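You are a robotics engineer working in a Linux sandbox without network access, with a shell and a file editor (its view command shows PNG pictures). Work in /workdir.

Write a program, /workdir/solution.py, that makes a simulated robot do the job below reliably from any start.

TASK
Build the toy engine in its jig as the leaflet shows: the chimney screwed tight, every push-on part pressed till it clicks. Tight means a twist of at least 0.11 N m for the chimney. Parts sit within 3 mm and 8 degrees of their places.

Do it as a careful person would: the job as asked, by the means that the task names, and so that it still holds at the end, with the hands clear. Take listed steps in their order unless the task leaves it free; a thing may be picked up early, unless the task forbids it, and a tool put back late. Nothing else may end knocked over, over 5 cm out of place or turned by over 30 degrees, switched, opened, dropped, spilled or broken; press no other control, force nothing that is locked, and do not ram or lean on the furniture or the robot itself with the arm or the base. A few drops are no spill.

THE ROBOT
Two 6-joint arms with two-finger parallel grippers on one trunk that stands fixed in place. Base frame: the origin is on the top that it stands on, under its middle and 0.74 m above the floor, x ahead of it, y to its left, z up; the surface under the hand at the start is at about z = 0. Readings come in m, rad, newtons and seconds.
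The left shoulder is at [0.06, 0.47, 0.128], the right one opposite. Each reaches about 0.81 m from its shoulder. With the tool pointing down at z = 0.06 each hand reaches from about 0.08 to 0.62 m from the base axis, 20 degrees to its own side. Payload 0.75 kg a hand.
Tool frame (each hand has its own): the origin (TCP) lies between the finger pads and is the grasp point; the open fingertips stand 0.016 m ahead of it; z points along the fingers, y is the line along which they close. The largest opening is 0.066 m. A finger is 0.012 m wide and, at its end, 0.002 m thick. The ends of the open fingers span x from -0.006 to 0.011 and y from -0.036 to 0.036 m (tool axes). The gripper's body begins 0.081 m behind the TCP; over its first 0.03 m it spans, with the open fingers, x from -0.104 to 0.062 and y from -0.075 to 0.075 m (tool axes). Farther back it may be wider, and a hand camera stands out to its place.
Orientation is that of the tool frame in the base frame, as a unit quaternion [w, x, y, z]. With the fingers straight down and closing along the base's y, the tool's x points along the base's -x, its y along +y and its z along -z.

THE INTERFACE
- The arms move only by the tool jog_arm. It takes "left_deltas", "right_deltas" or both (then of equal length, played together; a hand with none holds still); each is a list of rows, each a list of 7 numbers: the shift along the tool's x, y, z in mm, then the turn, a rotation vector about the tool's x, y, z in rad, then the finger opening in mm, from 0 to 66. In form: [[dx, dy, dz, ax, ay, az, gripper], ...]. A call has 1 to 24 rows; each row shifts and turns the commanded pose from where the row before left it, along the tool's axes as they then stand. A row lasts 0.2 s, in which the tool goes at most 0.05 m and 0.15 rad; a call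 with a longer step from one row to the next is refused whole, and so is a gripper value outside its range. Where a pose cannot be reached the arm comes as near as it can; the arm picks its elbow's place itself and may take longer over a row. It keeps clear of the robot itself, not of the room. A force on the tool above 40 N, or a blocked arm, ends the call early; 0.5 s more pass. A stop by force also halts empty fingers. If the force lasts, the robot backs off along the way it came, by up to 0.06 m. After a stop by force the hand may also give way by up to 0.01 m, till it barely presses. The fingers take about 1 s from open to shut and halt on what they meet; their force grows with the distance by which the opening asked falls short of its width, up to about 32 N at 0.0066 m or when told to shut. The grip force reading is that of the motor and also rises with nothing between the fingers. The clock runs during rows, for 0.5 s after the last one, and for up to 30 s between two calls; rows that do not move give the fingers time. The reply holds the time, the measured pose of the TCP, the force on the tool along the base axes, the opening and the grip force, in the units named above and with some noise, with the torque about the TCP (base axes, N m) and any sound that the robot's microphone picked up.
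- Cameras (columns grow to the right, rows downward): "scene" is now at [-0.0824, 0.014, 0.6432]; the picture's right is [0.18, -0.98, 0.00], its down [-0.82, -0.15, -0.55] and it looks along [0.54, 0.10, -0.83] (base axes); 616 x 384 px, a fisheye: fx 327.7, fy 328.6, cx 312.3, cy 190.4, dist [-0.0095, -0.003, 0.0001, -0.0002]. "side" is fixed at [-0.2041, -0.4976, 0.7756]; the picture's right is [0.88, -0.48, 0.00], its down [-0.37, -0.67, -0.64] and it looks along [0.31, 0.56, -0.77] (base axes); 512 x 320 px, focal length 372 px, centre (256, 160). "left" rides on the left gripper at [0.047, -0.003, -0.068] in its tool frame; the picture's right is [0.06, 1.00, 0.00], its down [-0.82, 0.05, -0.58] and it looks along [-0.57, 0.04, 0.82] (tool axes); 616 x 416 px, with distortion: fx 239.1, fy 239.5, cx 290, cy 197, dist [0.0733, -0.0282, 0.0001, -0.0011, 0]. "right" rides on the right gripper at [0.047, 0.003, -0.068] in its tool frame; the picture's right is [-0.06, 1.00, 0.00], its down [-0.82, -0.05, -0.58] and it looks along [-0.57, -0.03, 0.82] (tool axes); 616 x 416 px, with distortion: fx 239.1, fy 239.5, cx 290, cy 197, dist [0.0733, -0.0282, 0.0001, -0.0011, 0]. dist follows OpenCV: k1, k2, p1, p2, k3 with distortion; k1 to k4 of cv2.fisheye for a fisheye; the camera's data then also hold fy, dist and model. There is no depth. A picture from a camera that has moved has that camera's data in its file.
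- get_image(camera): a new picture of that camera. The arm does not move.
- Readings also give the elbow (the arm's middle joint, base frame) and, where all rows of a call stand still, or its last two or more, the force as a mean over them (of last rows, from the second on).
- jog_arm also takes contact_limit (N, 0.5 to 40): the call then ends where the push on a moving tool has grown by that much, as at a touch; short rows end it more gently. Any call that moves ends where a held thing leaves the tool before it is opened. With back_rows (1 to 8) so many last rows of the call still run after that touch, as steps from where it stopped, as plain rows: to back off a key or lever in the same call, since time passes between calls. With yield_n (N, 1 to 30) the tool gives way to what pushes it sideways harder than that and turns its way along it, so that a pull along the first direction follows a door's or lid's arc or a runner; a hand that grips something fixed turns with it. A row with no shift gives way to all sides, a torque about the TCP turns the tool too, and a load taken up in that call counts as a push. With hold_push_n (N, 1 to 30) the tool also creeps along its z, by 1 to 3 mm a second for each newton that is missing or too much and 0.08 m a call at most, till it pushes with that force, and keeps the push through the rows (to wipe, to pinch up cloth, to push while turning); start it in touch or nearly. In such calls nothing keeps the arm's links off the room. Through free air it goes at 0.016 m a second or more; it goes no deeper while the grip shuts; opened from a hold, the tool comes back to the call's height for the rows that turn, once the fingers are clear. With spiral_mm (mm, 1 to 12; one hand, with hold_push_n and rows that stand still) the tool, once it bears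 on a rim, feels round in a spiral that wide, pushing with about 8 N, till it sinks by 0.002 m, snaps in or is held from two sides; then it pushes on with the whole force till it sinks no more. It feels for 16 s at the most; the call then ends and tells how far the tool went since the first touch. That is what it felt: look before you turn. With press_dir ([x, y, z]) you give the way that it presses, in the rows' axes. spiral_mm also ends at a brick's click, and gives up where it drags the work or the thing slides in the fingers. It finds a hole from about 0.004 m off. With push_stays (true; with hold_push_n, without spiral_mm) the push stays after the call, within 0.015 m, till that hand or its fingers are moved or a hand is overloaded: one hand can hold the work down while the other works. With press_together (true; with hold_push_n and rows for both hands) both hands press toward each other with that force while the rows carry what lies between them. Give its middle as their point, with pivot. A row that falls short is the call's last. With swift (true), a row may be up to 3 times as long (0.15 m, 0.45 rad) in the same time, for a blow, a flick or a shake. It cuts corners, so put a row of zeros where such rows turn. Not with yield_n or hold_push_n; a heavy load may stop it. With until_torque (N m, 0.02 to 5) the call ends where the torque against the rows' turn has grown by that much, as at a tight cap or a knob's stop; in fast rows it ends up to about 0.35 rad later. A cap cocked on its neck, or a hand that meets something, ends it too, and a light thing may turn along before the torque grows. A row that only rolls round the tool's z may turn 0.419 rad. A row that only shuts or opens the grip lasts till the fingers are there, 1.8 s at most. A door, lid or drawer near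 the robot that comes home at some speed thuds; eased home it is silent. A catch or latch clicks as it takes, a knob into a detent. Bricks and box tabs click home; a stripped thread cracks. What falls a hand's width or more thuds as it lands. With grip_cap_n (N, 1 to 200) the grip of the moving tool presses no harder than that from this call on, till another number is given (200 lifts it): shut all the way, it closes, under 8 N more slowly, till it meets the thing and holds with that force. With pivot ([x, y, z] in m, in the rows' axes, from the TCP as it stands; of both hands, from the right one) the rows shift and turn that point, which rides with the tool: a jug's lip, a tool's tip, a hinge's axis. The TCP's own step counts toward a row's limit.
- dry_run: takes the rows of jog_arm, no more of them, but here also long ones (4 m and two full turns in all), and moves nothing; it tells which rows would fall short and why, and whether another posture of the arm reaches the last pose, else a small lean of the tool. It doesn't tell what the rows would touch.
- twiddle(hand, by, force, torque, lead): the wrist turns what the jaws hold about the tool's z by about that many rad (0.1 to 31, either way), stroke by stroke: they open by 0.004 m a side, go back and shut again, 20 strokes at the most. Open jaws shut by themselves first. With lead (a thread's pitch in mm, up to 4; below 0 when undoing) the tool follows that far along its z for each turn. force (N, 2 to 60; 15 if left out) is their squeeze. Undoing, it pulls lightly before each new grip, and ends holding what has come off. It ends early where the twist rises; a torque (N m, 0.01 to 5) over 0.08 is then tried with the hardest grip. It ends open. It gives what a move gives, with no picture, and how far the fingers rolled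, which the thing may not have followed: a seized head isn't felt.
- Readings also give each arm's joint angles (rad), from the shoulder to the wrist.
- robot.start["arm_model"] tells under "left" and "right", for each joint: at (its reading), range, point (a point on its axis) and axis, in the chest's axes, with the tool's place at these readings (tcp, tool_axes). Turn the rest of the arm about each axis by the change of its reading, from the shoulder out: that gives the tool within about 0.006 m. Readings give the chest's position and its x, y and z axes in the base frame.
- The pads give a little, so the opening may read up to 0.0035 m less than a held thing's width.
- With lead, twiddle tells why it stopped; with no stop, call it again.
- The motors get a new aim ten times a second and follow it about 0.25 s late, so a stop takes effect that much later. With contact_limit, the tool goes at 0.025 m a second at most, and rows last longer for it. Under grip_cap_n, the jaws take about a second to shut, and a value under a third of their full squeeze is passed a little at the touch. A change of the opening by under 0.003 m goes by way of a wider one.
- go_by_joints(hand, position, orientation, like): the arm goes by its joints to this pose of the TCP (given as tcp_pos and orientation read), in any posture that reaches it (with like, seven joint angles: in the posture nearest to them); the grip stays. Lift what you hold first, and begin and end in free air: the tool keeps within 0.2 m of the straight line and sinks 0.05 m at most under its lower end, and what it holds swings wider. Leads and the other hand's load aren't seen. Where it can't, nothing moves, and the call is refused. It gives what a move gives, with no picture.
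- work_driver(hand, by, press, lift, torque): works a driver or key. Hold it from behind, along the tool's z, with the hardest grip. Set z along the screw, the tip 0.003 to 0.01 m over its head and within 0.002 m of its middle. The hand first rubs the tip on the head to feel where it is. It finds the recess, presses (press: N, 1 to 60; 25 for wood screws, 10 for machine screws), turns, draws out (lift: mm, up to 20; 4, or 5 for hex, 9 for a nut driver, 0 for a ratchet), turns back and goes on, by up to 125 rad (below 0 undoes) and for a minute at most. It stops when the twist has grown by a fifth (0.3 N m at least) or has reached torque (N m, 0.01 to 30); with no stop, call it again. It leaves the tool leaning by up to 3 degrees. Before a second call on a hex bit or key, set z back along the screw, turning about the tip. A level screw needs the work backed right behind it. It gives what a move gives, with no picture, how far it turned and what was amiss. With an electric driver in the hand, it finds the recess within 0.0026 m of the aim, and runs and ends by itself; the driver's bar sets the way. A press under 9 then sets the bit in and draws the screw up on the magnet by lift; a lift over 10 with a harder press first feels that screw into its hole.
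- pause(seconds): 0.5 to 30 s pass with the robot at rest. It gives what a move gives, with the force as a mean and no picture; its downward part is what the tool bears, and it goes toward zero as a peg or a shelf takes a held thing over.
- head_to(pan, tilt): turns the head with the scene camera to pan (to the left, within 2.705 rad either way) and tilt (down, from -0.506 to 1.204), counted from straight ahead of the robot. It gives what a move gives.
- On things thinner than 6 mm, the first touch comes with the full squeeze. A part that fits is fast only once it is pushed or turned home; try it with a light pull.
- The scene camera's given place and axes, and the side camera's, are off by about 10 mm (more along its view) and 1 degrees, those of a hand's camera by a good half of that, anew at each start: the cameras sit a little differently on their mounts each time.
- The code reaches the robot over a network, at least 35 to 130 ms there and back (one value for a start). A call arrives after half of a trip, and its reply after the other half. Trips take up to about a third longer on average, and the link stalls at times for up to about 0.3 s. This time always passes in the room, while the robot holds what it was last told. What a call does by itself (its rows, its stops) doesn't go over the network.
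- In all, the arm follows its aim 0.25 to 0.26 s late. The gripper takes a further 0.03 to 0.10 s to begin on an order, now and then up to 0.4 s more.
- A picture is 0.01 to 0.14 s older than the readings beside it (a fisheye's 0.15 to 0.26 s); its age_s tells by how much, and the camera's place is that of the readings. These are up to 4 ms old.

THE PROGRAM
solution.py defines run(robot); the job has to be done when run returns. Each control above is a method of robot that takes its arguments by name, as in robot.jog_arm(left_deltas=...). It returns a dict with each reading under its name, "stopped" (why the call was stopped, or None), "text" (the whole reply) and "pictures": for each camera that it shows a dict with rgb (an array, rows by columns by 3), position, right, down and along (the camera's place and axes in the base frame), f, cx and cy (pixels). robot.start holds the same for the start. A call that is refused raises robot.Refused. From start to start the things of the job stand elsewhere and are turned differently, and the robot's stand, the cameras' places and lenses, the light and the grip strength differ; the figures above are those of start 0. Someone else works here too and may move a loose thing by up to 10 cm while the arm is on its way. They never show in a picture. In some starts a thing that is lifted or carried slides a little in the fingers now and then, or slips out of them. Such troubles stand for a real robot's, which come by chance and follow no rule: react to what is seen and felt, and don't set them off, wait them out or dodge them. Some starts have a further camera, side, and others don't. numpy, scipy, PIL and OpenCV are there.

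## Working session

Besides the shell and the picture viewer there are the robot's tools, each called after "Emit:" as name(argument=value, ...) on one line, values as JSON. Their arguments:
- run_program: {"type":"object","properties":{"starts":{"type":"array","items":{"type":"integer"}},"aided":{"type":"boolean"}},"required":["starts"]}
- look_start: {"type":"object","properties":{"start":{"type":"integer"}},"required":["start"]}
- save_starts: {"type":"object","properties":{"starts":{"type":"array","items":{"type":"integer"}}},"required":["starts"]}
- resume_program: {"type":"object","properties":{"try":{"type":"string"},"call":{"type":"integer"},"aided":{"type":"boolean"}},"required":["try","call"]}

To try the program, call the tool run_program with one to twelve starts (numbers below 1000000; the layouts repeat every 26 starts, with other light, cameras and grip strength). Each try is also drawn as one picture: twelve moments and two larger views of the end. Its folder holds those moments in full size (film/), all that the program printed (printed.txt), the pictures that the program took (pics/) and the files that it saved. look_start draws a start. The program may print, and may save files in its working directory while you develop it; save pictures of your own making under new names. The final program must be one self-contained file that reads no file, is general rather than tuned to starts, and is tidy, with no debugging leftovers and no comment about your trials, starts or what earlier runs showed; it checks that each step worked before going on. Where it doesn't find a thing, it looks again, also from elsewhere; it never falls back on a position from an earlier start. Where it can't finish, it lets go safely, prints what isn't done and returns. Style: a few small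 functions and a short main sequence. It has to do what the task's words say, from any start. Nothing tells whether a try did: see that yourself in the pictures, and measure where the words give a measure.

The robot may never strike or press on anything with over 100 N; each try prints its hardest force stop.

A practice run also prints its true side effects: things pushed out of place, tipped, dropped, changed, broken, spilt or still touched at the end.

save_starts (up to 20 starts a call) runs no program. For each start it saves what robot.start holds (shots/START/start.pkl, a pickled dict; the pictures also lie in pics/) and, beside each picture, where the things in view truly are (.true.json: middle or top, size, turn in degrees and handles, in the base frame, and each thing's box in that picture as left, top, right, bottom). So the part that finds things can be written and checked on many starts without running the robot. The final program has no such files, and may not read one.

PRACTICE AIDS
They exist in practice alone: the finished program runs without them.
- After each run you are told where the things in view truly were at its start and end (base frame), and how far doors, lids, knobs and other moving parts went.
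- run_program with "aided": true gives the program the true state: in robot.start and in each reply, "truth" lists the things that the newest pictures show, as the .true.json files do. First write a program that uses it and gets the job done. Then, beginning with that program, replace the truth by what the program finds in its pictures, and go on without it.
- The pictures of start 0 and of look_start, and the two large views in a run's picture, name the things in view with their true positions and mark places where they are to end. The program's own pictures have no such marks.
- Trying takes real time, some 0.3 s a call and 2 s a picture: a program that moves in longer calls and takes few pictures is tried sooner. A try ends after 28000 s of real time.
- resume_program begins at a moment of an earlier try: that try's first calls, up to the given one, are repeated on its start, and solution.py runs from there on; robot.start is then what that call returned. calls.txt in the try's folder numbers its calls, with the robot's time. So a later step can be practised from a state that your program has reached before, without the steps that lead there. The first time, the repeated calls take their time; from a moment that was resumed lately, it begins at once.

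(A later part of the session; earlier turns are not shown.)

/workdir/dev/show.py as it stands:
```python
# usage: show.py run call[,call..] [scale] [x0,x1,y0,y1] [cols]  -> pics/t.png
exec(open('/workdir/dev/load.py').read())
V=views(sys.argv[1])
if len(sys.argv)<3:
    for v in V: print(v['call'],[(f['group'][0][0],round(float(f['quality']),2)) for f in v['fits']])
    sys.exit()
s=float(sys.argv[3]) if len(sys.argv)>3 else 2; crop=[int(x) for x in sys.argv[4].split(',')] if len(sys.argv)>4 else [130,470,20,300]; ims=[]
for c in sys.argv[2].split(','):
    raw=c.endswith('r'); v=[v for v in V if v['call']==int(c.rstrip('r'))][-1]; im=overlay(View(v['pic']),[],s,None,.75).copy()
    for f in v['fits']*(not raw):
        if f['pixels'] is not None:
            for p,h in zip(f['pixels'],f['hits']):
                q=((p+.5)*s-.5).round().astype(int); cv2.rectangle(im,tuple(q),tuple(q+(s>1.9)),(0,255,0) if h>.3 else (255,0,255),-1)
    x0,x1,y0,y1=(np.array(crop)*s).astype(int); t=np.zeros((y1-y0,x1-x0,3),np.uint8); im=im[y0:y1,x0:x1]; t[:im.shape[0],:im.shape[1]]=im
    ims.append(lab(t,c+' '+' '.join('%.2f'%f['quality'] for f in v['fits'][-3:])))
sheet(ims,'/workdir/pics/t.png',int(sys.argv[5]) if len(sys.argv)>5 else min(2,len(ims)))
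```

Emit:
run_program(starts=[118,119,121,122,124,128])

```text
start 118: the program ran to its end; ended at 981 s after 586 calls; force stops 0; side effects: none; picture: runs/044_start118/film.png
truly, at the start (base frame, m): engine chassis middle [0.057, 0.303, 0.012], turned -102.0 degrees; geared wheelset middle [0.14, 0.26, 0.026], turned -90.0 degrees; plain wheelset middle [0.14, 0.312, 0.026], turned -90.0 degrees; plain wheelset middle [0.14, 0.208, 0.026], turned -90.0 degrees; engine motor middle [0.266, 0.066, 0.008], turned -129.0 degrees; ballast weight middle [0.232, 0.246, 0.011], turned -85.0 degrees; green boiler middle [0.132, -0.183, 0.025], turned -85.0 degrees; green cell middle [0.293, 0.342, 0.007], turned -76.0 degrees; red footplate middle [0.009, -0.206, 0.035], turned -91.0 degrees; chimney middle [0.226, -0.125, 0.015], turned -58.0 degrees; yellow dome middle [0.211, -0.198, 0.009], turned -105.0 degrees; headlamp middle [0.304, -0.217, 0.009], turned -65.0 degrees; blue cab middle [0.274, -0.328, 0.022], turned -62.0 degrees; cab roof middle [0.286, -0.158, 0.007], turned -89.0 degrees; coal bunker middle [0.172, -0.27, 0.012], turned -120.0 degrees; engine leaflet middle [0.458, -0.053, 0.133], turned -88.0 degrees
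truly, at the end (base frame, m): engine chassis middle [0.164, 0.026, 0.034], turned -90.0 degrees; geared wheelset middle [0.164, 0.06, 0.03], turned -90.0 degrees; plain wheelset middle [0.165, 0.016, 0.03], turned -90.0 degrees; plain wheelset middle [0.164, -0.029, 0.03], turned -90.0 degrees; engine motor middle [0.164, 0.076, 0.038], turned -90.0 degrees; ballast weight middle [0.164, -0.046, 0.036], turned -90.0 degrees; green boiler middle [0.044, -0.14, 0.025], turned -89.0 degrees; green cell middle [0.164, 0.016, 0.041], turned -90.0 degrees; red footplate middle [0.164, 0.019, 0.072], turned -90.0 degrees; chimney middle [0.226, -0.125, 0.015], turned -58.0 degrees; yellow dome middle [0.211, -0.198, 0.009], turned -105.0 degrees; headlamp middle [0.304, -0.217, 0.009], turned -65.0 degrees; blue cab middle [0.274, -0.328, 0.022], turned -62.0 degrees; cab roof middle [0.286, -0.158, 0.007], turned -89.0 degrees; coal bunker middle [0.172, -0.27, 0.012], turned -120.0 degrees; small parts carton middle [0.545, 0.48, 0.065], turned -84.0 degrees
chassis: no clear way
boiler: stopped in row 9 (right hand): the held thing left the tool; the commanded pose is now the measured one
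boiler: out of reach
boiler: out of reach
boiler: out of reach
boiler: out of reach
boiler: out of reach
boiler: out of reach
boiler: out of reach
Stopped: the boiler could not be put on. Not put on: boiler, chimney, dome, headlamp, bunker, cab, roof

start 119: the program ran to its end; ended at 1191 s after 772 calls; force stops 0; side effects: none; picture: runs/044_start119/film.png
truly, at the start (base frame, m): engine chassis middle [0.049, 0.259, 0.012], turned -83.0 degrees; geared wheelset middle [0.14, 0.26, 0.026], turned -90.0 degrees; plain wheelset middle [0.14, 0.312, 0.026], turned -90.0 degrees; plain wheelset middle [0.14, 0.208, 0.026], turned -90.0 degrees; engine motor middle [0.282, 0.147, 0.008], turned -110.0 degrees; ballast weight middle [0.224, 0.271, 0.011], turned -91.0 degrees; green boiler middle [0.09, -0.177, 0.025], turned -83.0 degrees; green cell middle [0.279, 0.239, 0.007], turned -89.0 degrees; red footplate middle [0.01, -0.166, 0.035], turned -98.0 degrees; chimney middle [0.267, -0.027, 0.015], turned -128.0 degrees; yellow dome middle [0.168, -0.118, 0.009], turned -86.0 degrees; headlamp middle [0.258, -0.202, 0.009], turned -93.0 degrees; blue cab middle [0.177, -0.277, 0.022], turned -89.0 degrees; cab roof middle [0.317, -0.191, 0.007], turned -69.0 degrees; coal bunker middle [0.275, -0.287, 0.012], turned -90.0 degrees; engine leaflet middle [0.453, 0.096, 0.133], turned -101.0 degrees
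truly, at the end (base frame, m): engine chassis middle [0.164, 0.026, 0.034], turned -90.0 degrees; geared wheelset middle [0.164, 0.06, 0.03], turned -90.0 degrees; plain wheelset middle [0.163, 0.015, 0.03], turned -90.0 degrees; plain wheelset middle [0.164, -0.029, 0.03], turned -90.0 degrees; engine motor middle [0.164, 0.076, 0.038], turned -91.0 degrees; ballast weight middle [0.164, -0.047, 0.035], turned -90.0 degrees; green boiler middle [0.165, -0.008, 0.079], turned -90.0 degrees; green cell middle [0.164, 0.016, 0.04], turned -90.0 degrees; red footplate middle [0.164, 0.019, 0.072], turned -90.0 degrees; chimney middle [0.165, -0.037, 0.11], turned -143.0 degrees; yellow dome middle [0.165, -0.001, 0.105], turned -55.0 degrees; headlamp middle [0.165, -0.059, 0.063], turned -90.0 degrees; blue cab middle [0.164, 0.058, 0.076], turned -90.0 degrees; cab roof middle [0.164, 0.058, 0.099], turned -89.0 degrees; coal bunker middle [0.164, 0.092, 0.066], turned -90.0 degrees; small parts carton middle [0.545, 0.48, 0.065], turned -84.0 degrees
weight: stopped in row 6 (left hand): the held thing left the tool; the commanded pose is now the measured one
The engine is built.

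start 121: the program ran to its end; ended at 1200 s after 786 calls; force stops 0; side effects: none; picture: runs/044_start121/film.png
truly, at the start (base frame, m): engine chassis middle [0.063, 0.188, 0.012], turned -85.0 degrees; geared wheelset middle [0.14, 0.26, 0.026], turned -90.0 degrees; plain wheelset middle [0.14, 0.312, 0.026], turned -90.0 degrees; plain wheelset middle [0.14, 0.208, 0.026], turned -90.0 degrees; engine motor middle [0.247, 0.081, 0.008], turned -112.0 degrees; ballast weight middle [0.262, 0.283, 0.011], turned -80.0 degrees; green boiler middle [0.121, -0.173, 0.025], turned -113.0 degrees; green cell middle [0.2, 0.334, 0.007], turned -75.0 degrees; red footplate middle [0.03, -0.149, 0.035], turned -96.0 degrees; chimney middle [0.262, -0.067, 0.015], turned -106.0 degrees; yellow dome middle [0.209, -0.14, 0.009], turned -86.0 degrees; headlamp middle [0.233, -0.226, 0.009], turned -108.0 degrees; blue cab middle [0.1, -0.295, 0.022], turned -74.0 degrees; cab roof middle [0.31, -0.18, 0.007], turned -67.0 degrees; coal bunker middle [0.193, -0.295, 0.012], turned -117.0 degrees; engine leaflet middle [0.427, 0.105, 0.133], turned -79.0 degrees
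truly, at the end (base frame, m): engine chassis middle [0.165, 0.026, 0.034], turned -90.0 degrees; geared wheelset middle [0.163, 0.06, 0.03], turned -90.0 degrees; plain wheelset middle [0.164, 0.015, 0.03], turned -90.0 degrees; plain wheelset middle [0.164, -0.029, 0.03], turned -90.0 degrees; engine motor middle [0.164, 0.076, 0.038], turned -91.0 degrees; ballast weight middle [0.165, -0.047, 0.035], turned -89.0 degrees; green boiler middle [0.165, -0.008, 0.079], turned -90.0 degrees; green cell middle [0.165, 0.016, 0.04], turned -90.0 degrees; red footplate middle [0.165, 0.019, 0.072], turned -90.0 degrees; chimney middle [0.165, -0.037, 0.11], turned -126.0 degrees; yellow dome middle [0.165, -0.001, 0.105], turned -85.0 degrees; headlamp middle [0.165, -0.059, 0.063], turned -90.0 degrees; blue cab middle [0.165, 0.058, 0.076], turned -90.0 degrees; cab roof middle [0.165, 0.058, 0.099], turned -90.0 degrees; coal bunker middle [0.165, 0.092, 0.066], turned 90.0 degrees; small parts carton middle [0.545, 0.48, 0.065], turned -84.0 degrees
The engine is built.

start 122: the program ran to its end; ended at 1094 s after 707 calls; force stops 7, the hardest at 61 N; side effects: loco boiler is still touched; loco chimney is still touched; picture: runs/044_start122/film.png
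truly, at the start (base frame, m): engine chassis middle [0.031, 0.253, 0.012], turned -116.0 degrees; geared wheelset middle [0.14, 0.26, 0.026], turned -90.0 degrees; plain wheelset middle [0.14, 0.312, 0.026], turned -90.0 degrees; plain wheelset middle [0.14, 0.208, 0.026], turned -90.0 degrees; engine motor middle [0.237, 0.219, 0.008], turned -93.0 degrees; ballast weight middle [0.281, 0.248, 0.011], turned -100.0 degrees; green boiler middle [0.137, -0.16, 0.025], turned -80.0 degrees; green cell middle [0.183, 0.379, 0.007], turned -59.0 degrees; red footplate middle [0.035, -0.15, 0.035], turned -81.0 degrees; chimney middle [0.252, -0.054, 0.015], turned -94.0 degrees; yellow dome middle [0.226, -0.201, 0.009], turned -85.0 degrees; headlamp middle [0.256, -0.144, 0.009], turned -97.0 degrees; blue cab middle [0.1, -0.305, 0.022], turned -81.0 degrees; cab roof middle [0.316, -0.169, 0.007], turned -79.0 degrees; coal bunker middle [0.405, -0.19, 0.012], turned -126.0 degrees; engine leaflet middle [0.448, 0.113, 0.133], turned -103.0 degrees
truly, at the end (base frame, m): engine chassis middle [0.293, -0.344, 0.109], turned -91.0 degrees; geared wheelset middle [0.294, -0.314, 0.124], turned -90.0 degrees; plain wheelset middle [0.293, -0.351, 0.101], turned -92.0 degrees; plain wheelset middle [0.291, -0.389, 0.077], turned -92.0 degrees; engine motor middle [0.293, -0.305, 0.139], turned -91.0 degrees; ballast weight middle [0.292, -0.407, 0.072], turned -91.0 degrees; green boiler middle [0.291, -0.397, 0.13], turned -91.0 degrees; green cell middle [0.292, -0.356, 0.111], turned -91.0 degrees; red footplate middle [0.291, -0.37, 0.138], turned -91.0 degrees; chimney middle [0.29, -0.438, 0.142], turned -110.0 degrees; yellow dome middle [0.229, -0.21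, 0.009], turned -95.0 degrees; headlamp middle [0.256, -0.144, 0.009], turned -97.0 degrees; blue cab middle [0.1, -0.305, 0.022], turned -81.0 degrees; cab roof middle [0.316, -0.169, 0.007], turned -79.0 degrees; coal bunker middle [0.405, -0.19, 0.012], turned -126.0 degrees; small parts carton middle [0.545, 0.48, 0.065], turned -84.0 degrees
chimney: it does not sit right
chimney: it does not go in
chimney: stopped in row 9 (right hand): the force on the tool passed its limit at 61 N (the readings are from after the stop); the commanded pose is now the measured one
chimney: stopped in row 13 (right hand): the force on the tool passed its limit at 43 N (the readings are from after the stop); the commanded pose is now the measured one
chimney: stopped in row 6 (right hand): the force on the tool passed its limit at 46 N (the readings are from after the stop); the commanded pose is now the measured one
chimney: stopped in row 6 (right hand): the force on the tool passed its limit at 50 N (the readings are from after the stop); the commanded pose is now the measured one
chimney: stopped in row 5 (right hand): the force on the tool passed its limit at 40 N (the readings are from after the stop); the commanded pose is now the measured one
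chimney: stopped in row 6 (right hand): the force on the tool passed its limit at 46 N (the readings are from after the stop); the commanded pose is now the measured one
Stopped: the chimney could not be put on. Not put on: chimney, dome, headlamp, bunker, cab, roof

start 124: the program ran to its end; ended at 1250 s after 799 calls; force stops 0; side effects: none; picture: runs/044_start124/film.png
truly, at the start (base frame, m): engine chassis middle [0.028, 0.221, 0.012], turned -107.0 degrees; geared wheelset middle [0.14, 0.26, 0.026], turned -90.0 degrees; plain wheelset middle [0.14, 0.312, 0.026], turned -90.0 degrees; plain wheelset middle [0.14, 0.208, 0.026], turned -90.0 degrees; engine motor middle [0.306, 0.159, 0.008], turned -107.0 degrees; ballast weight middle [0.329, 0.217, 0.011], turned -79.0 degrees; green boiler middle [0.087, -0.21, 0.025], turned -65.0 degrees; green cell middle [0.277, 0.348, 0.007], turned -63.0 degrees; red footplate middle [-0.001, -0.165, 0.035], turned -88.0 degrees; chimney middle [0.201, -0.149, 0.015], turned -84.0 degrees; yellow dome middle [0.304, -0.192, 0.009], turned -89.0 degrees; headlamp middle [0.137, -0.286, 0.009], turned -106.0 degrees; blue cab middle [0.035, -0.316, 0.022], turned -69.0 degrees; cab roof middle [0.286, -0.106, 0.007], turned -90.0 degrees; coal bunker middle [0.29, -0.239, 0.012], turned -123.0 degrees; engine leaflet middle [0.483, 0.041, 0.133], turned -84.0 degrees
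truly, at the end (base frame, m): engine chassis middle [0.165, 0.026, 0.034], turned -90.0 degrees; geared wheelset middle [0.164, 0.059, 0.03], turned -90.0 degrees; plain wheelset middle [0.165, 0.015, 0.03], turned -90.0 degrees; plain wheelset middle [0.165, -0.029, 0.03], turned -90.0 degrees; engine motor middle [0.165, 0.076, 0.038], turned -91.0 degrees; ballast weight middle [0.165, -0.046, 0.035], turned -90.0 degrees; green boiler middle [0.165, -0.008, 0.079], turned -90.0 degrees; green cell middle [0.165, 0.016, 0.04], turned -90.0 degrees; red footplate middle [0.165, 0.019, 0.072], turned -90.0 degrees; chimney middle [0.165, -0.037, 0.11], turned -104.0 degrees; yellow dome middle [0.165, -0.001, 0.105], turned -89.0 degrees; headlamp middle [0.165, -0.059, 0.063], turned -91.0 degrees; blue cab middle [0.165, 0.058, 0.076], turned -90.0 degrees; cab roof middle [0.165, 0.058, 0.099], turned -90.0 degrees; coal bunker middle [0.165, 0.092, 0.066], turned -90.0 degrees; small parts carton middle [0.545, 0.48, 0.065], turned -84.0 degrees
headlamp: it has been moved
The engine is built.

start 128: the program ran to its end; ended at 1629 s after 1051 calls; force stops 0; side effects: none; picture: runs/044_start128/film.png
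truly, at the start (base frame, m): engine chassis middle [0.011, 0.179, 0.012], turned -94.0 degrees; geared wheelset middle [0.09, 0.21, 0.026], turned -90.0 degrees; plain wheelset middle [0.09, 0.262, 0.026], turned -90.0 degrees; plain wheelset middle [0.09, 0.158, 0.026], turned -90.0 degrees; engine motor middle [0.252, 0.009, 0.008], turned -93.0 degrees; ballast weight middle [0.273, 0.163, 0.011], turned -88.0 degrees; green boiler middle [0.017, -0.124, 0.025], turned -79.0 degrees; green cell middle [0.113, 0.334, 0.007], turned -72.0 degrees; red footplate middle [-0.003, -0.288, 0.035], turned -104.0 degrees; chimney middle [0.269, -0.156, 0.015], turned -93.0 degrees; yellow dome middle [0.131, -0.228, 0.009], turned -87.0 degrees; headlamp middle [0.151, -0.284, 0.009], turned -90.0 degrees; blue cab middle [0.206, -0.377, 0.022], turned -105.0 degrees; cab roof middle [0.265, -0.262, 0.007], turned -65.0 degrees; coal bunker middle [0.279, -0.336, 0.012], turned -127.0 degrees; small parts carton middle [0.495, 0.43, 0.065], turned -84.0 degrees
truly, at the end (base frame, m): engine chassis middle [0.115, -0.024, 0.034], turned -90.0 degrees; geared wheelset middle [0.114, 0.009, 0.03], turned -90.0 degrees; plain wheelset middle [0.113, -0.035, 0.03], turned -90.0 degrees; plain wheelset middle [0.114, -0.079, 0.03], turned -90.0 degrees; engine motor middle [0.114, 0.026, 0.038], turned -90.0 degrees; ballast weight middle [0.114, -0.096, 0.035], turned 90.0 degrees; green boiler middle [0.115, -0.058, 0.079], turned -90.0 degrees; green cell middle [0.115, -0.034, 0.04], turned -90.0 degrees; red footplate middle [0.115, -0.031, 0.072], turned -90.0 degrees; chimney middle [0.115, -0.087, 0.11], turned -111.0 degrees; yellow dome middle [0.115, -0.051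, 0.105], turned -85.0 degrees; headlamp middle [0.115, -0.109, 0.063], turned -89.0 degrees; blue cab middle [0.115, 0.008, 0.076], turned -90.0 degrees; cab roof middle [0.115, 0.008, 0.099], turned -90.0 degrees; coal bunker middle [0.115, 0.042, 0.066], turned -90.0 degrees; small parts carton middle [0.495, 0.43, 0.065], turned -84.0 degrees
weight: it has slid in the fingers
weight: something is in the way
weight: it has slid in the fingers
weight: it has slid in the fingers
weight: it has slid in the fingers
weight: it has slid in the fingers
The engine is built.
```

```bash
cd /workdir; n=$(grep -n "CHECKPOINT before chimney" runs/044_start122/log.txt | cut -d: -f1); tail -n +$n runs/044_start122/log.txt | cut -c1-200 | head -70
```

```text
[439] CHECKPOINT before chimney real 833 cpu 86 sim 610
[440] grasp 24.52 True 20 [ 0. -0. 24. 0. -0. 180.] [ [162., -25., 150.] ,  [205., -38., 150.] ,  [248., -51., 150.] ,  [248., -51., 94.] ]
[442] explain 0.57 [( 0.62 ,  [ 0., 2., 0., 0., 0., -30.]  , ( 0.6 ,  [ 0., 2., 0., 0., 0., -36.]  , ( 0.6 ,  [ 0., 2., 0., 0., 0., 39.]  ]
[442] see chimney 0.79 120 [-0.13 0.02 -0.63 -0.01 -0.03 0.07]
[447] see chimney 0.7 146 [-0.13 -0.31 -0.36 0.01 -0. 0.01]
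[450] gripped 18.3 [-0.71 -0.42 -0.62]
[452] held [ 0.64 ] [ 0.52 0.1 0.51 -0.02 -0.32 -0.01]
[453] way [ [250., -54., 75.] ,  [227., -44., 113.] ,  [205., -34., 151.] ,  [205., -34., 151.] ]
[456] held [ 0.66 ] [ 0.23 0.04 0.21 0.02 -0.19 -0. ]
[456] engine 0.66 161 [0.23 0.25 0.76] [ 0.84 -0.3 -0.08 0.08 0.07 0.09]
[458] held [ 0.65 ] [-0.01 0.02 0.01 0.03 -0.01 0. ]
[458] engine 0.72 184 [0.18 0.23 0.42] [-0.63 0.28 -0.01 0.06 0.12 -0.02]
[462] held [ 0.64 ] [ 0.01 -0. 0.02 0.03 -0. 0. ]
[462] engine 0.7 195 [0.16 0.23 0.4 ] [ 0.14 -0.16 -0.17 0.02 -0.04 0.05]
[462] hold 6.55
[464] entry [ 0.3 -0.09 10.48 -0.04 -0.09 0.24]
[465] down 8.5 [ 0.58 -0.4 8.99 -0.04 -0.26 0.23]
[466] down 6 [ 0.86 -0.33 6.29 -0.12 -0.17 0.23]
[467] push 4 [ 0.24 -0.39 4.88 -0.04 -0.1 0.22] [0.31, 3.38, 7.47]
[468] push 8 [ 0.4 0.2 4.8 -0.28 -0.01 0.06] [-0.42, -1.49, 11.48]
[470] held [ 0.67 ] [-0.11 0.02 -0.12 0.01 -0.15 -0. ]
[470] engine 0.63 205 [0.17 0.24 0.44] [ 0.19 0.43 -0.14 -0.01 0.02 -0.01]
[470] relaxed [ 0.07 0.02 4.94 -0.43 -0.17 0.07]
[476] stroke 0 True 18.7 [ 1. -0.73 -0.92] 0.02
[484] stroke 1 True 18.9 [ 1.31 -0.13 -0.64] 0.0
[490] stroke 2 True 19.4 [1.41 0.18 0.97] -0.02
[496] stroke 3 True 19.1 [ 0.11 -0.22 -0.12] 0.02
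[503] stroke 4 True 18.8 [ 0.01 -0.63 -0.52] 0.03
[510] stroke 5 True 18.7 [-0.39 -0.94 -0.32] 0.03
[517] stroke 6 True 18.7 [ 0.11 -1.24 -0.53] -0.0
[523] stroke 7 True 18.4 [ 0.01 -1.24 -0.83] -0.02
[529] stroke 8 True 18.9 [ 0.81 -0.53 -1.11] -0.0
[537] stroke 9 True 19.3 [ 0.11 -0.34 0.27] -0.02
[543] stroke 10 True 19.0 [ 0.21 -0.34 -0.13] 0.01
[549] stroke 11 True 18.6 [ 0.41 0.15 -0.72] -0.02
[554]  >> jog_arm ['stopped in row 15 (right hand : the torque grew by the amount asked; the commanded pose is now the measured one']
[554] stroke 12 False 18.2 [ 0.3 -0.14 -2.09] -0.06
[561] [0. 0. 0.12 0.17 0.17 0.21 0.15 0.23 0.25]
[567] engine 0.62 178 [0.27 0.19 1.06] [ 0.5 0.34 -0.05 0.11 -0.05 0.02]
[567] SEAT chimney 0.65 [-3.1 0.63 3.02 -0.24 -1.54 -0. ]
[567] TROUBLE chimney it does not sit right [164.34 -31.62 183.58 -69.07 165.97 -1.35] 38.4
[575] engine 0.57 286 [0.24 0.18 0.64] [-0.68 -0.44 0.4 -0.03 0.08 0.01]
[575] SEAT chimney 0.72 [-3.27 -0.38 5.79 0.19 -1.52 0. ]
[581] explain 0.38 [( 0.08 ,  [-58., -33., -52., 88., -13., -2.]  , ( 0.07 ,  [ -46., -62., -86., 44., -91., -100.]  , ( 0.05 ,  [-43., -45., -66., 2., -16., 5.]  ]
[581] FOUND chimney 0.32 [162.85 -34. 102.72 -2.69 -5.35 -90.73]
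[582] grasp 24.08 True 20 [ 0. -0. 24. 0. -0. 180.] [ [200., -65., 173.] ,  [180., -45., 185.] ,  [160., -26., 196.] ,  [160., -26., 196.] ]
[584] see chimney 0.66 100 [-0.57 -0.19 -0.54 -0.57 0.05 0.06]
[588] see chimney 0.75 136 [-0.64 -0.35 0.61 0.13 1.78 -0.01]
[591] gripped 18.2 [-0.8 0.65 -0.62]
[593] held [ 0.56 ,  0.57 ] [-0.51 0.16 1.17 -0.07 1.32 -0.01]
[594] way [ [162., -33., 150.] ,  [183., -34., 150.] ,  [205., -35., 150.] ,  [205., -35., 150.] ]
[597] held [ 0.51 ,  0.51 ] [-0.15 0.05 -0.41 -0.02 -0.37 -0. ]
[597] engine 0.24 147 [0.24 0.47 1.11] [-0.15 -0.18 0.32 -0.01 0.01 -0.02]
[599] held [ 0.56 ,  0.57 ] [ 0.01 0. -0.06 -0.01 -0.11 -0. ]
[599] engine 0.22 197 [0.24 0.42 0.64] [-0.04 -0.23 -0.02 -0.04 0. 0.01]
[603] held [ 0.57 ,  0.58 ] [-0.01 0.01 -0.05 -0. -0.1 -0. ]
[603] engine 0.28 216 [0.2 0.39 0.51] [-0.05 -0.82 0.04 -0.17 0.01 0.02]
[603] hold 6.68
[606] entry [-0.26 0.16 11.63 0.12 0.05 0.07]
[607] down 8.5 [ 0.46 -0.72 8.55 -0.04 0.05 0.06]
[608] down 6 [ 0.46 -0.72 8.55 -0.04 0.05 0.06]
[609] push 4 [ 0.43 -0.68 8.54 0.04 0.13 0.06] [1.05, 3.89, 10.72]
[610] push 8 [ 0.42 -0.75 8.45 -0.12 0.14 0.06] [0.5, 3.18, 12.52]
[612] held [ 0.64 ] [-0.05 -0.02 0.26 -0. 0.57 0. ]
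[612] engine 0.28 185 [0.19 0.39 0.92] [-0.19 -0.49 -0.08 -0.06 0.01 -0.02]
[612] relaxed [ 0.7 -1.1 8.92 -0.21 0.62 -0.02]
[615] held [ 0.58 ,  0.61 ] [-0.06 0.03 -0.06 0.01 -0.18 -0. ]
[615] engine 0.25 197 [0.24 0.37 0.49] [ 0.04 -0.34 -0.07 -0.07 -0.01 0. ]
[615] hold 6.48
[617] entry [ 0.06 -0.11 10.05 -0.04 0.11 -0.01]
```

```bash
cd /workdir && n=$(grep -n "CHECKPOINT before boiler" runs/044_start118/log.txt | cut -d: -f1); tail -n +$n runs/044_start118/log.txt | cut -c1-230 | head -64; grep -B12 -A8 "no clear way" runs/044_start118/log.txt | cut -c1-230
```

```text
[429] CHECKPOINT before boiler real 839 cpu 106 sim 609
[430] grasp 24.92 True 36 [ 18.7 0. 31. 0. -0. 180. ] [ [172., 41., 119.] ,  [167., -32., 110.] ,  [ 139., -202., 101.] ,  [ 139., -202., 101.] ]
[432] explain 0.22 [( 0.24 ,  [-1., -0., 0., 0., 0., 0.]  , ( 0.03 ,  [ -60., -0., 0., -0., -0., -179.]  , ( 0.03 ,  [ -33., 1., 0., -0., -0., -180.]  ]
[432] see boiler 0.64 394 [-0.09 -0.01 -0.29 0.01 -0.03 0.03]
[436] see boiler 0.63 441 [-0.13 -0.35 -0.2 0.02 0.14 0.2 ]
[439] gripped 35.3 [-0.14 -0.07 -0.17]
[441] held [ 0.6 ,  0.6 ] [ 0.03 0.36 1.09 -0.12 0.09 -0.04]
[442] way [ [ 137., -202., 95.] ,  [ 236., -114., 125.] ,  [214., -26., 156.] ,  [214., -26., 156.] ]
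[443]  >> jog_arm ['stopped in row 9 (right hand : the held thing left the tool; the commanded pose is now the measured one']
[443] TROUBLE boiler stopped in row 9 (right hand : the held thing left the tool; the commanded pose is now the measured one [ 234.41 -101.81 123.85 128.28 -125.3 0.43] 0.0
[454] explain 0.0 [( 0.04 ,  [-96., 36., 44., 123., -9., 123.]  , ( 0.03 ,  [ -60., -113., 44., -81., 61., 81.]  , ( 0.02 ,  [ -96., 58., 30., -24., -147., 83.]  ]
[461] anchor 0.68 [-3.82 -2.04 13. -0.04 -0.39 -0.12]
[461] lead 0.06 [ 167.2 -177.03 44. 52.69 -78.37 52.69]
[467] explain 0.07 [( 0.11 ,  [ -0., -8., 42., -150., 0., -0.]  , ( 0.04 ,  [ -0., 7., 37., -0., 154., -93.]  , ( 0.03 ,  [ -0., -12., 26., -0., 87., 158.]  ]
[471] anchor 0.7 [ 1.96 -2.92 16.07 -0.09 -0.32 0.07]
[471] lead 0.05 [ 189.91 -238.32 0. 0. 0. 81.79]
[477] explain 0.02 [( 0.09 ,  [ 16., 28., 44., -111., -29., -111.]  , ( 0.06 ,  [ 20., 22., 44., -98., -45., -98.]  , ( 0.05 ,  [ 21., 49., 44., 47., 81., -47.]  ]
[481] anchor 0.69 [-8.63 1.37 10.48 -0.17 -0.19 -0.06]
[483] anchor 0.73 [-3.5 -0.56 16.64 -0.03 -0.16 -0.13]
[485] anchor 0.71 [ 7.3 0.44 10.58 -0.31 -0.64 -0.12]
[487] anchor 0.66 [-4.82 6.24 4.8 -0.14 -0.21 -0.25]
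[496] lead 0.05 [ 152.38 -165.11 11.57 63.58 44.19 59.39]
[502] explain 0.0 [( 0.06 ,  [-47., 29., 17., -27., 51., -75.]  , ( 0.04 ,  [-10., 23., 37., -85., -98., 31.]  , ( 0.02 ,  [-27., 23., 36., 109., -95., -62.]  ]
[511] FOUND boiler 0.11 [ 159.26 -218.95 44. -63.55 -72.77 -63.55]
[512] grasp -12.0 False 36.0 [ 5.91 0. 26.86 -0. 46. -0. ] [ [305., -52., 183.] ,  [247., -52., 141.] ,  [ 149., -144., 100.] ,  [ 149., -144., 100.] ]
[515] see boiler 0.63 468 [ 0.98 -0.38 -2.2 -0.26 0.32 0.08]
[519] see boiler 0.63 389 [ 0.75 0.19 0.41 0.1 -0.48 -0. ]
[522] gripped 34.7 [ 0.05 -0.74 -0.33]
[524] held [ 0.64 ] [-0.28 -0.22 -0.74 0.03 0.47 0.11]
[525]  >> dry_run ["right hand would fall short: row 5, 6, 7 (row 5: the arm can't take that pose from this posture; short by 0.008 m and 0.122 rad; another posture of the arm reaches the la"]
[526]  >> dry_run ["right hand would fall short: row 5, 6, 7 (row 5: the arm can't take that pose from this posture; short by 0.009 m and 0.122 rad; another posture of the arm reaches the la"]
[527]  >> dry_run ["right hand would fall short: row 5, 6, 7 (row 5: the arm can't take that pose from this posture; short by 0.016 m and 0.122 rad; another posture of the arm reaches the la"]
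[528]  >> dry_run ["right hand would fall short: row 5, 6, 7 (row 5: the arm can't take that pose from this posture; short by 0.003 m and 0.052 rad; another posture of the arm reaches the la"]
[529]  >> dry_run ["right hand would fall short: row 5, 6, 7 (row 5: the arm can't take that pose from this posture; short by 0.004 m and 0.052 rad; another posture of the arm reaches the la"]
[529] spot 7.06 [ 80.98 -138.57 0.6 -0.03 -0. -90.53] False
[530]  >> dry_run ["right hand would fall short: row 5, 6, 7 (row 5: the arm can't take that pose from this posture; short by 0.013 m and 0.122 rad; another posture of the arm reaches the la"]
[531]  >> dry_run ["right hand would fall short: row 6, 7 (row 6: the arm can't take that pose from this posture; short by 0.034 m and 0.017 rad; another posture of the arm reaches the last "]
[532]  >> dry_run ["right hand would fall short: row 6, 7 (row 6: the arm can't take that pose from this posture; short by 0.035 m and 0.017 rad; another posture of the arm reaches the last "]
[532] spot 6.86 [ 81.25 -108.57 0.59 -0.03 -0. -90.53] False
[533] spot 6.81 [ 50.98 -138.29 0.61 -0.03 -0. -90.53] True
[537] held [ 0.79 ] [-0.09 -0.16 0.21 0.07 -0.01 -0.33]
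[538] TROUBLE boiler out of reach [ 52.67 -142.77 37.99 -100.41 -99.89 -43.05] 34.7
[540] held [ 0.79 ] [-0.01 -0.01 0.01 0.03 0.02 -0.06]
[540] spot 7.97 [ 50.98 -138.29 0.61 -0.03 -0. -90.53] False
[541]  >> dry_run ["right hand would fall short: row 1, 7, 8, 9, 10, 11, 12, 13, 14, 15, 16, 17, 18 (row 1: the arm can't take that pose from this posture; short by 0.031 m and 0.017 rad; an"]
[541] spot 7.71 [ 80.98 -138.57 0.6 -0.03 -0. -90.53] False
[542] spot 7.59 [ 50.98 -138.29 1.78 -1.23 -1.2 -90.52] True
[544] held [ 0.78 ] [-0.01 0.02 -0.01 0.01 0. -0.07]
[549] TROUBLE boiler out of reach [ 49.76 -144.64 28.44 -101.61 -101.08 -40.44] 38.7
[551] TROUBLE boiler out of reach [ 49.57 -144.23 28.84 -101.53 -101. -40.42] 42.8
[553] TROUBLE boiler out of reach [ 49.11 -145.21 28.35 -101.71 -101.18 -39.96] 46.9
[555] TROUBLE boiler out of reach [ 48.97 -145.81 27.75 -102.23 -100.93 -39.66] 51.9
[557] TROUBLE boiler out of reach [ 48.33 -146.68 27.06 -102.15 -101.32 -39.22] 56.8
[562]  >> jog_arm ["right hand out of reach, approached as far as the arm can: row 1 (row 1: the arm can't take that pose from this posture; short by 0.008 m and 0.0 rad "]
[562] TROUBLE boiler out of reach [ 48.1 -146.08 69.68 -101.86 -100.63 -39.38] 66.1
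[563]  >> dry_run ["right hand would fall short: row 2, 3 (row 2: the arm can't take that pose from this posture; short by 0.038 m and 0.314 rad; another posture of the arm reaches the last "]
[564]  >> dry_run ["right hand would fall short: row 1, 2 (row 1: the arm can't take that pose from this posture; short by 0.004 m and 0.0 rad; another posture of the arm reaches the last po"]
[565]  >> dry_run ["right hand would fall short: row 2, 3 (row 2: the arm can't take that pose from this posture; short by 0.031 m and 0.314 rad; another posture of the arm reaches the last "]
[566]  >> dry_run ["right hand would fall short: row 1, 2, 3 (row 1: the arm can't take that pose from this posture; short by 0.004 m and 0.017 rad; another posture of the arm reaches the la"]
[567]  >> dry_run ["right hand would fall short: row 1, 2, 3 (row 1: the arm can't take that pose from this posture; short by 0.027 m and 0.035 rad; another posture of the arm reaches the la"]
[568]  >> dry_run ["right hand would fall short: row 2, 3, 4, 5 (row 2: the arm can't take that pose from this posture; short by 0.041 m and 0.314 rad; another posture of the arm reaches the"]
[569]  >> dry_run ["right hand would fall short: row 2, 3 (row 2: the arm can't take that pose from this posture; short by 0.037 m and 0.314 rad; another posture of the arm reaches the last "]
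[570]  >> dry_run ["right hand would fall short: row 2, 3 (row 2: the arm can't take that pose from this posture; short by 0.028 m and 0.314 rad; another posture of the arm reaches the last "]
[571]  >> dry_run ["right hand would fall short: row 2, 3 (row 2: the arm can't take that pose from this posture; short by 0.038 m and 0.314 rad; another posture of the arm reaches the last "]
[68] survey cell 0.31 [302.67 341.17 0. 0. 0. -80.4 ]
[68] survey chimney 0.61 [ 232.64 -126.02 0.02 -0. -0. -134.12]
[68] survey weight 0.3 [ 239.98 248.58 0. -0. -0. -146.63]
[68] survey dome 0.65 [ 216.01 -198.46 0.02 0. 0. -21.72]
[68] survey headlamp 0.39 [ 309.66 -218.9 0.02 0. 0. -39.15]
[68] CHECKPOINT before chassis real 182 cpu 42 sim 94
[69] grasp 20.02 True 40 [ 1.63 0. 19.58 0. 20. 0. ] [ [292., 436., 144.] ,  [212., 320., 115.] ,  [ 60., 275., 85.] ,  [ 60., 275., 85.] ]
[71] explain 0.24 [( 0.26 ,  [ 2., -1., 0., 0., 0., 0.]  , ( 0.07 ,  [46., -1., 0., 0., 0., 0.]  , ( 0.02 ,  [-43., 20., 0., 0., 0., 31.]  ]
[71] see chassis 0.7 700 [-0.01 0.01 -0.18 -0.05 0.03 0. ]
[74] see chassis 0.66 700 [-0.17 0.22 -0.16 -0.06 0.13 -0.04]
[77] gripped 38.9 [ 0.25 -0.02 -0.53]
[79] held [ 0.23 ,  0.55 ] [ 1.8 0.24 0.71 0.01 -13.54 -0.29]
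[79] TROUBLE chassis no clear way [ 64.35 294.98 49.87 -130.08 -103.65 -22.28] 38.9
[81] held [ 0.16 ,  0.23 ] [ 2.05 -0.13 2.13 0.04 -4.65 0.12]
[82] spot 3.43 [ 324.18 209.22 0.4 -0.03 -0.01 -115.53] True
[84] held [ 0.15 ,  0.59 ] [ 1.62 -0.1 0.33 -0. -14.91 -1.12]
[93] grasp 24.56 True 40 [-3.7 0. 20. 0. -0. 0. ] [ [320., 201., 74.] ,  [323., 207., 82.] ,  [326., 213., 90.] ,  [326., 213., 90.] ]
[95] explain 0.33 [( 0.36 ,  [ 2., -6., 0., 0., 0., 2.]  , ( 0.11 ,  [ -62., -8., 0., -0., -0., -178.]  , ( 0.07 ,  [ 62., -5., 0., -0., -0., -178.]  ]
[95] see chassis 0.7 700 [ 0.05 -0. -0.16 -0. -0.16 0. ]
[100] see chassis 0.64 700 [ 0.31 0.15 0.08 -0.1 0.02 0.08]
[103] gripped 39.4 [-0.25 -0.53 0.47]
```

```bash
cd /workdir && python dev/show.py 044_start122 567,575,578r,581r 2 130,470,40,300 2; grep -h "SEAT chimney" runs/0{33,36,44}_*/log.txt; for s in 119 121 124 128; do grep -E "^\[[0-9]+\] (stroke|\[0)" runs/044_start$s/log.txt | tail -2; done; sed -n 554,567p runs/044_start122/calls.txt
```

```text
[638] SEAT chimney 0.86 [-0.06 0.04 0.94 -0.04 0.02 0.01]
[583] SEAT chimney 0.81 [ 0.17 1.27 0.02 -0.51 0.15 0. ]
[608] SEAT chimney 0.74 [-0.67 0.62 -0.79 -0.41 -0.45 -0.01]
[568] SEAT chimney 0.83 [ 0.26 1.38 -0.55 -0.59 0.1 -0. ]
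[599] SEAT chimney 0.81 [-0.26 0.55 -0.42 -0.25 0.02 0.02]
[553] SEAT chimney 0.86 [-0.27 0.3 0.23 -0.41 -0.41 0. ]
[576] SEAT chimney 0.81 [-0.11 0.82 -0.89 -0.54 -0.17 0. ]
[575] SEAT chimney 0.83 [-0.55 0.75 -0.66 -0.25 -0.21 -0. ]
[567] SEAT chimney 0.65 [-3.1 0.63 3.02 -0.24 -1.54 -0. ]
[575] SEAT chimney 0.72 [-3.27 -0.38 5.79 0.19 -1.52 0. ]
[566] SEAT chimney 0.81 [ 0.26 1.14 -0.41 -0.41 0.18 0. ]
[835] SEAT chimney 0.85 [ 0.16 0.95 0.1 -0.48 0.02 0.01]
[565] stroke 12 False 18.9 [ 0.08 -0.32 -0.58] -0.08
[570] [0. 0. 0.07 0.15 0.19 0.24 0.26]
[562] stroke 12 False 19.1 [1.31 0.11 0.92] -0.11
[569] [0. 0. 0.1 0.13 0.14 0.19 0.21 0.24 0.27]
[554] stroke 12 False 18.6 [-0.32 -0.49 0.15] -0.06
[560] [0. 0. 0.12 0.23 0.18 0.21 0.28 0.27]
[823] stroke 12 False 19.4 [-0.14 -0.31 -0.21] -0.07
[829] [0. 0. 0.1 0.17 0.18 0.22 0.26 0.24]
554 888.3 s jog_arm
555 889.3 s jog_arm
556 890.5 s jog_arm
557 891.4 s jog_arm
558 892.4 s jog_arm
559 893.4 s jog_arm
560 894.3 s jog_arm
561 895.3 s jog_arm
562 896.5 s jog_arm
563 897.9 s jog_arm
564 899.9 s jog_arm
565 901.5 s jog_arm
566 902.6 s jog_arm
567 902.7 s get_image
```

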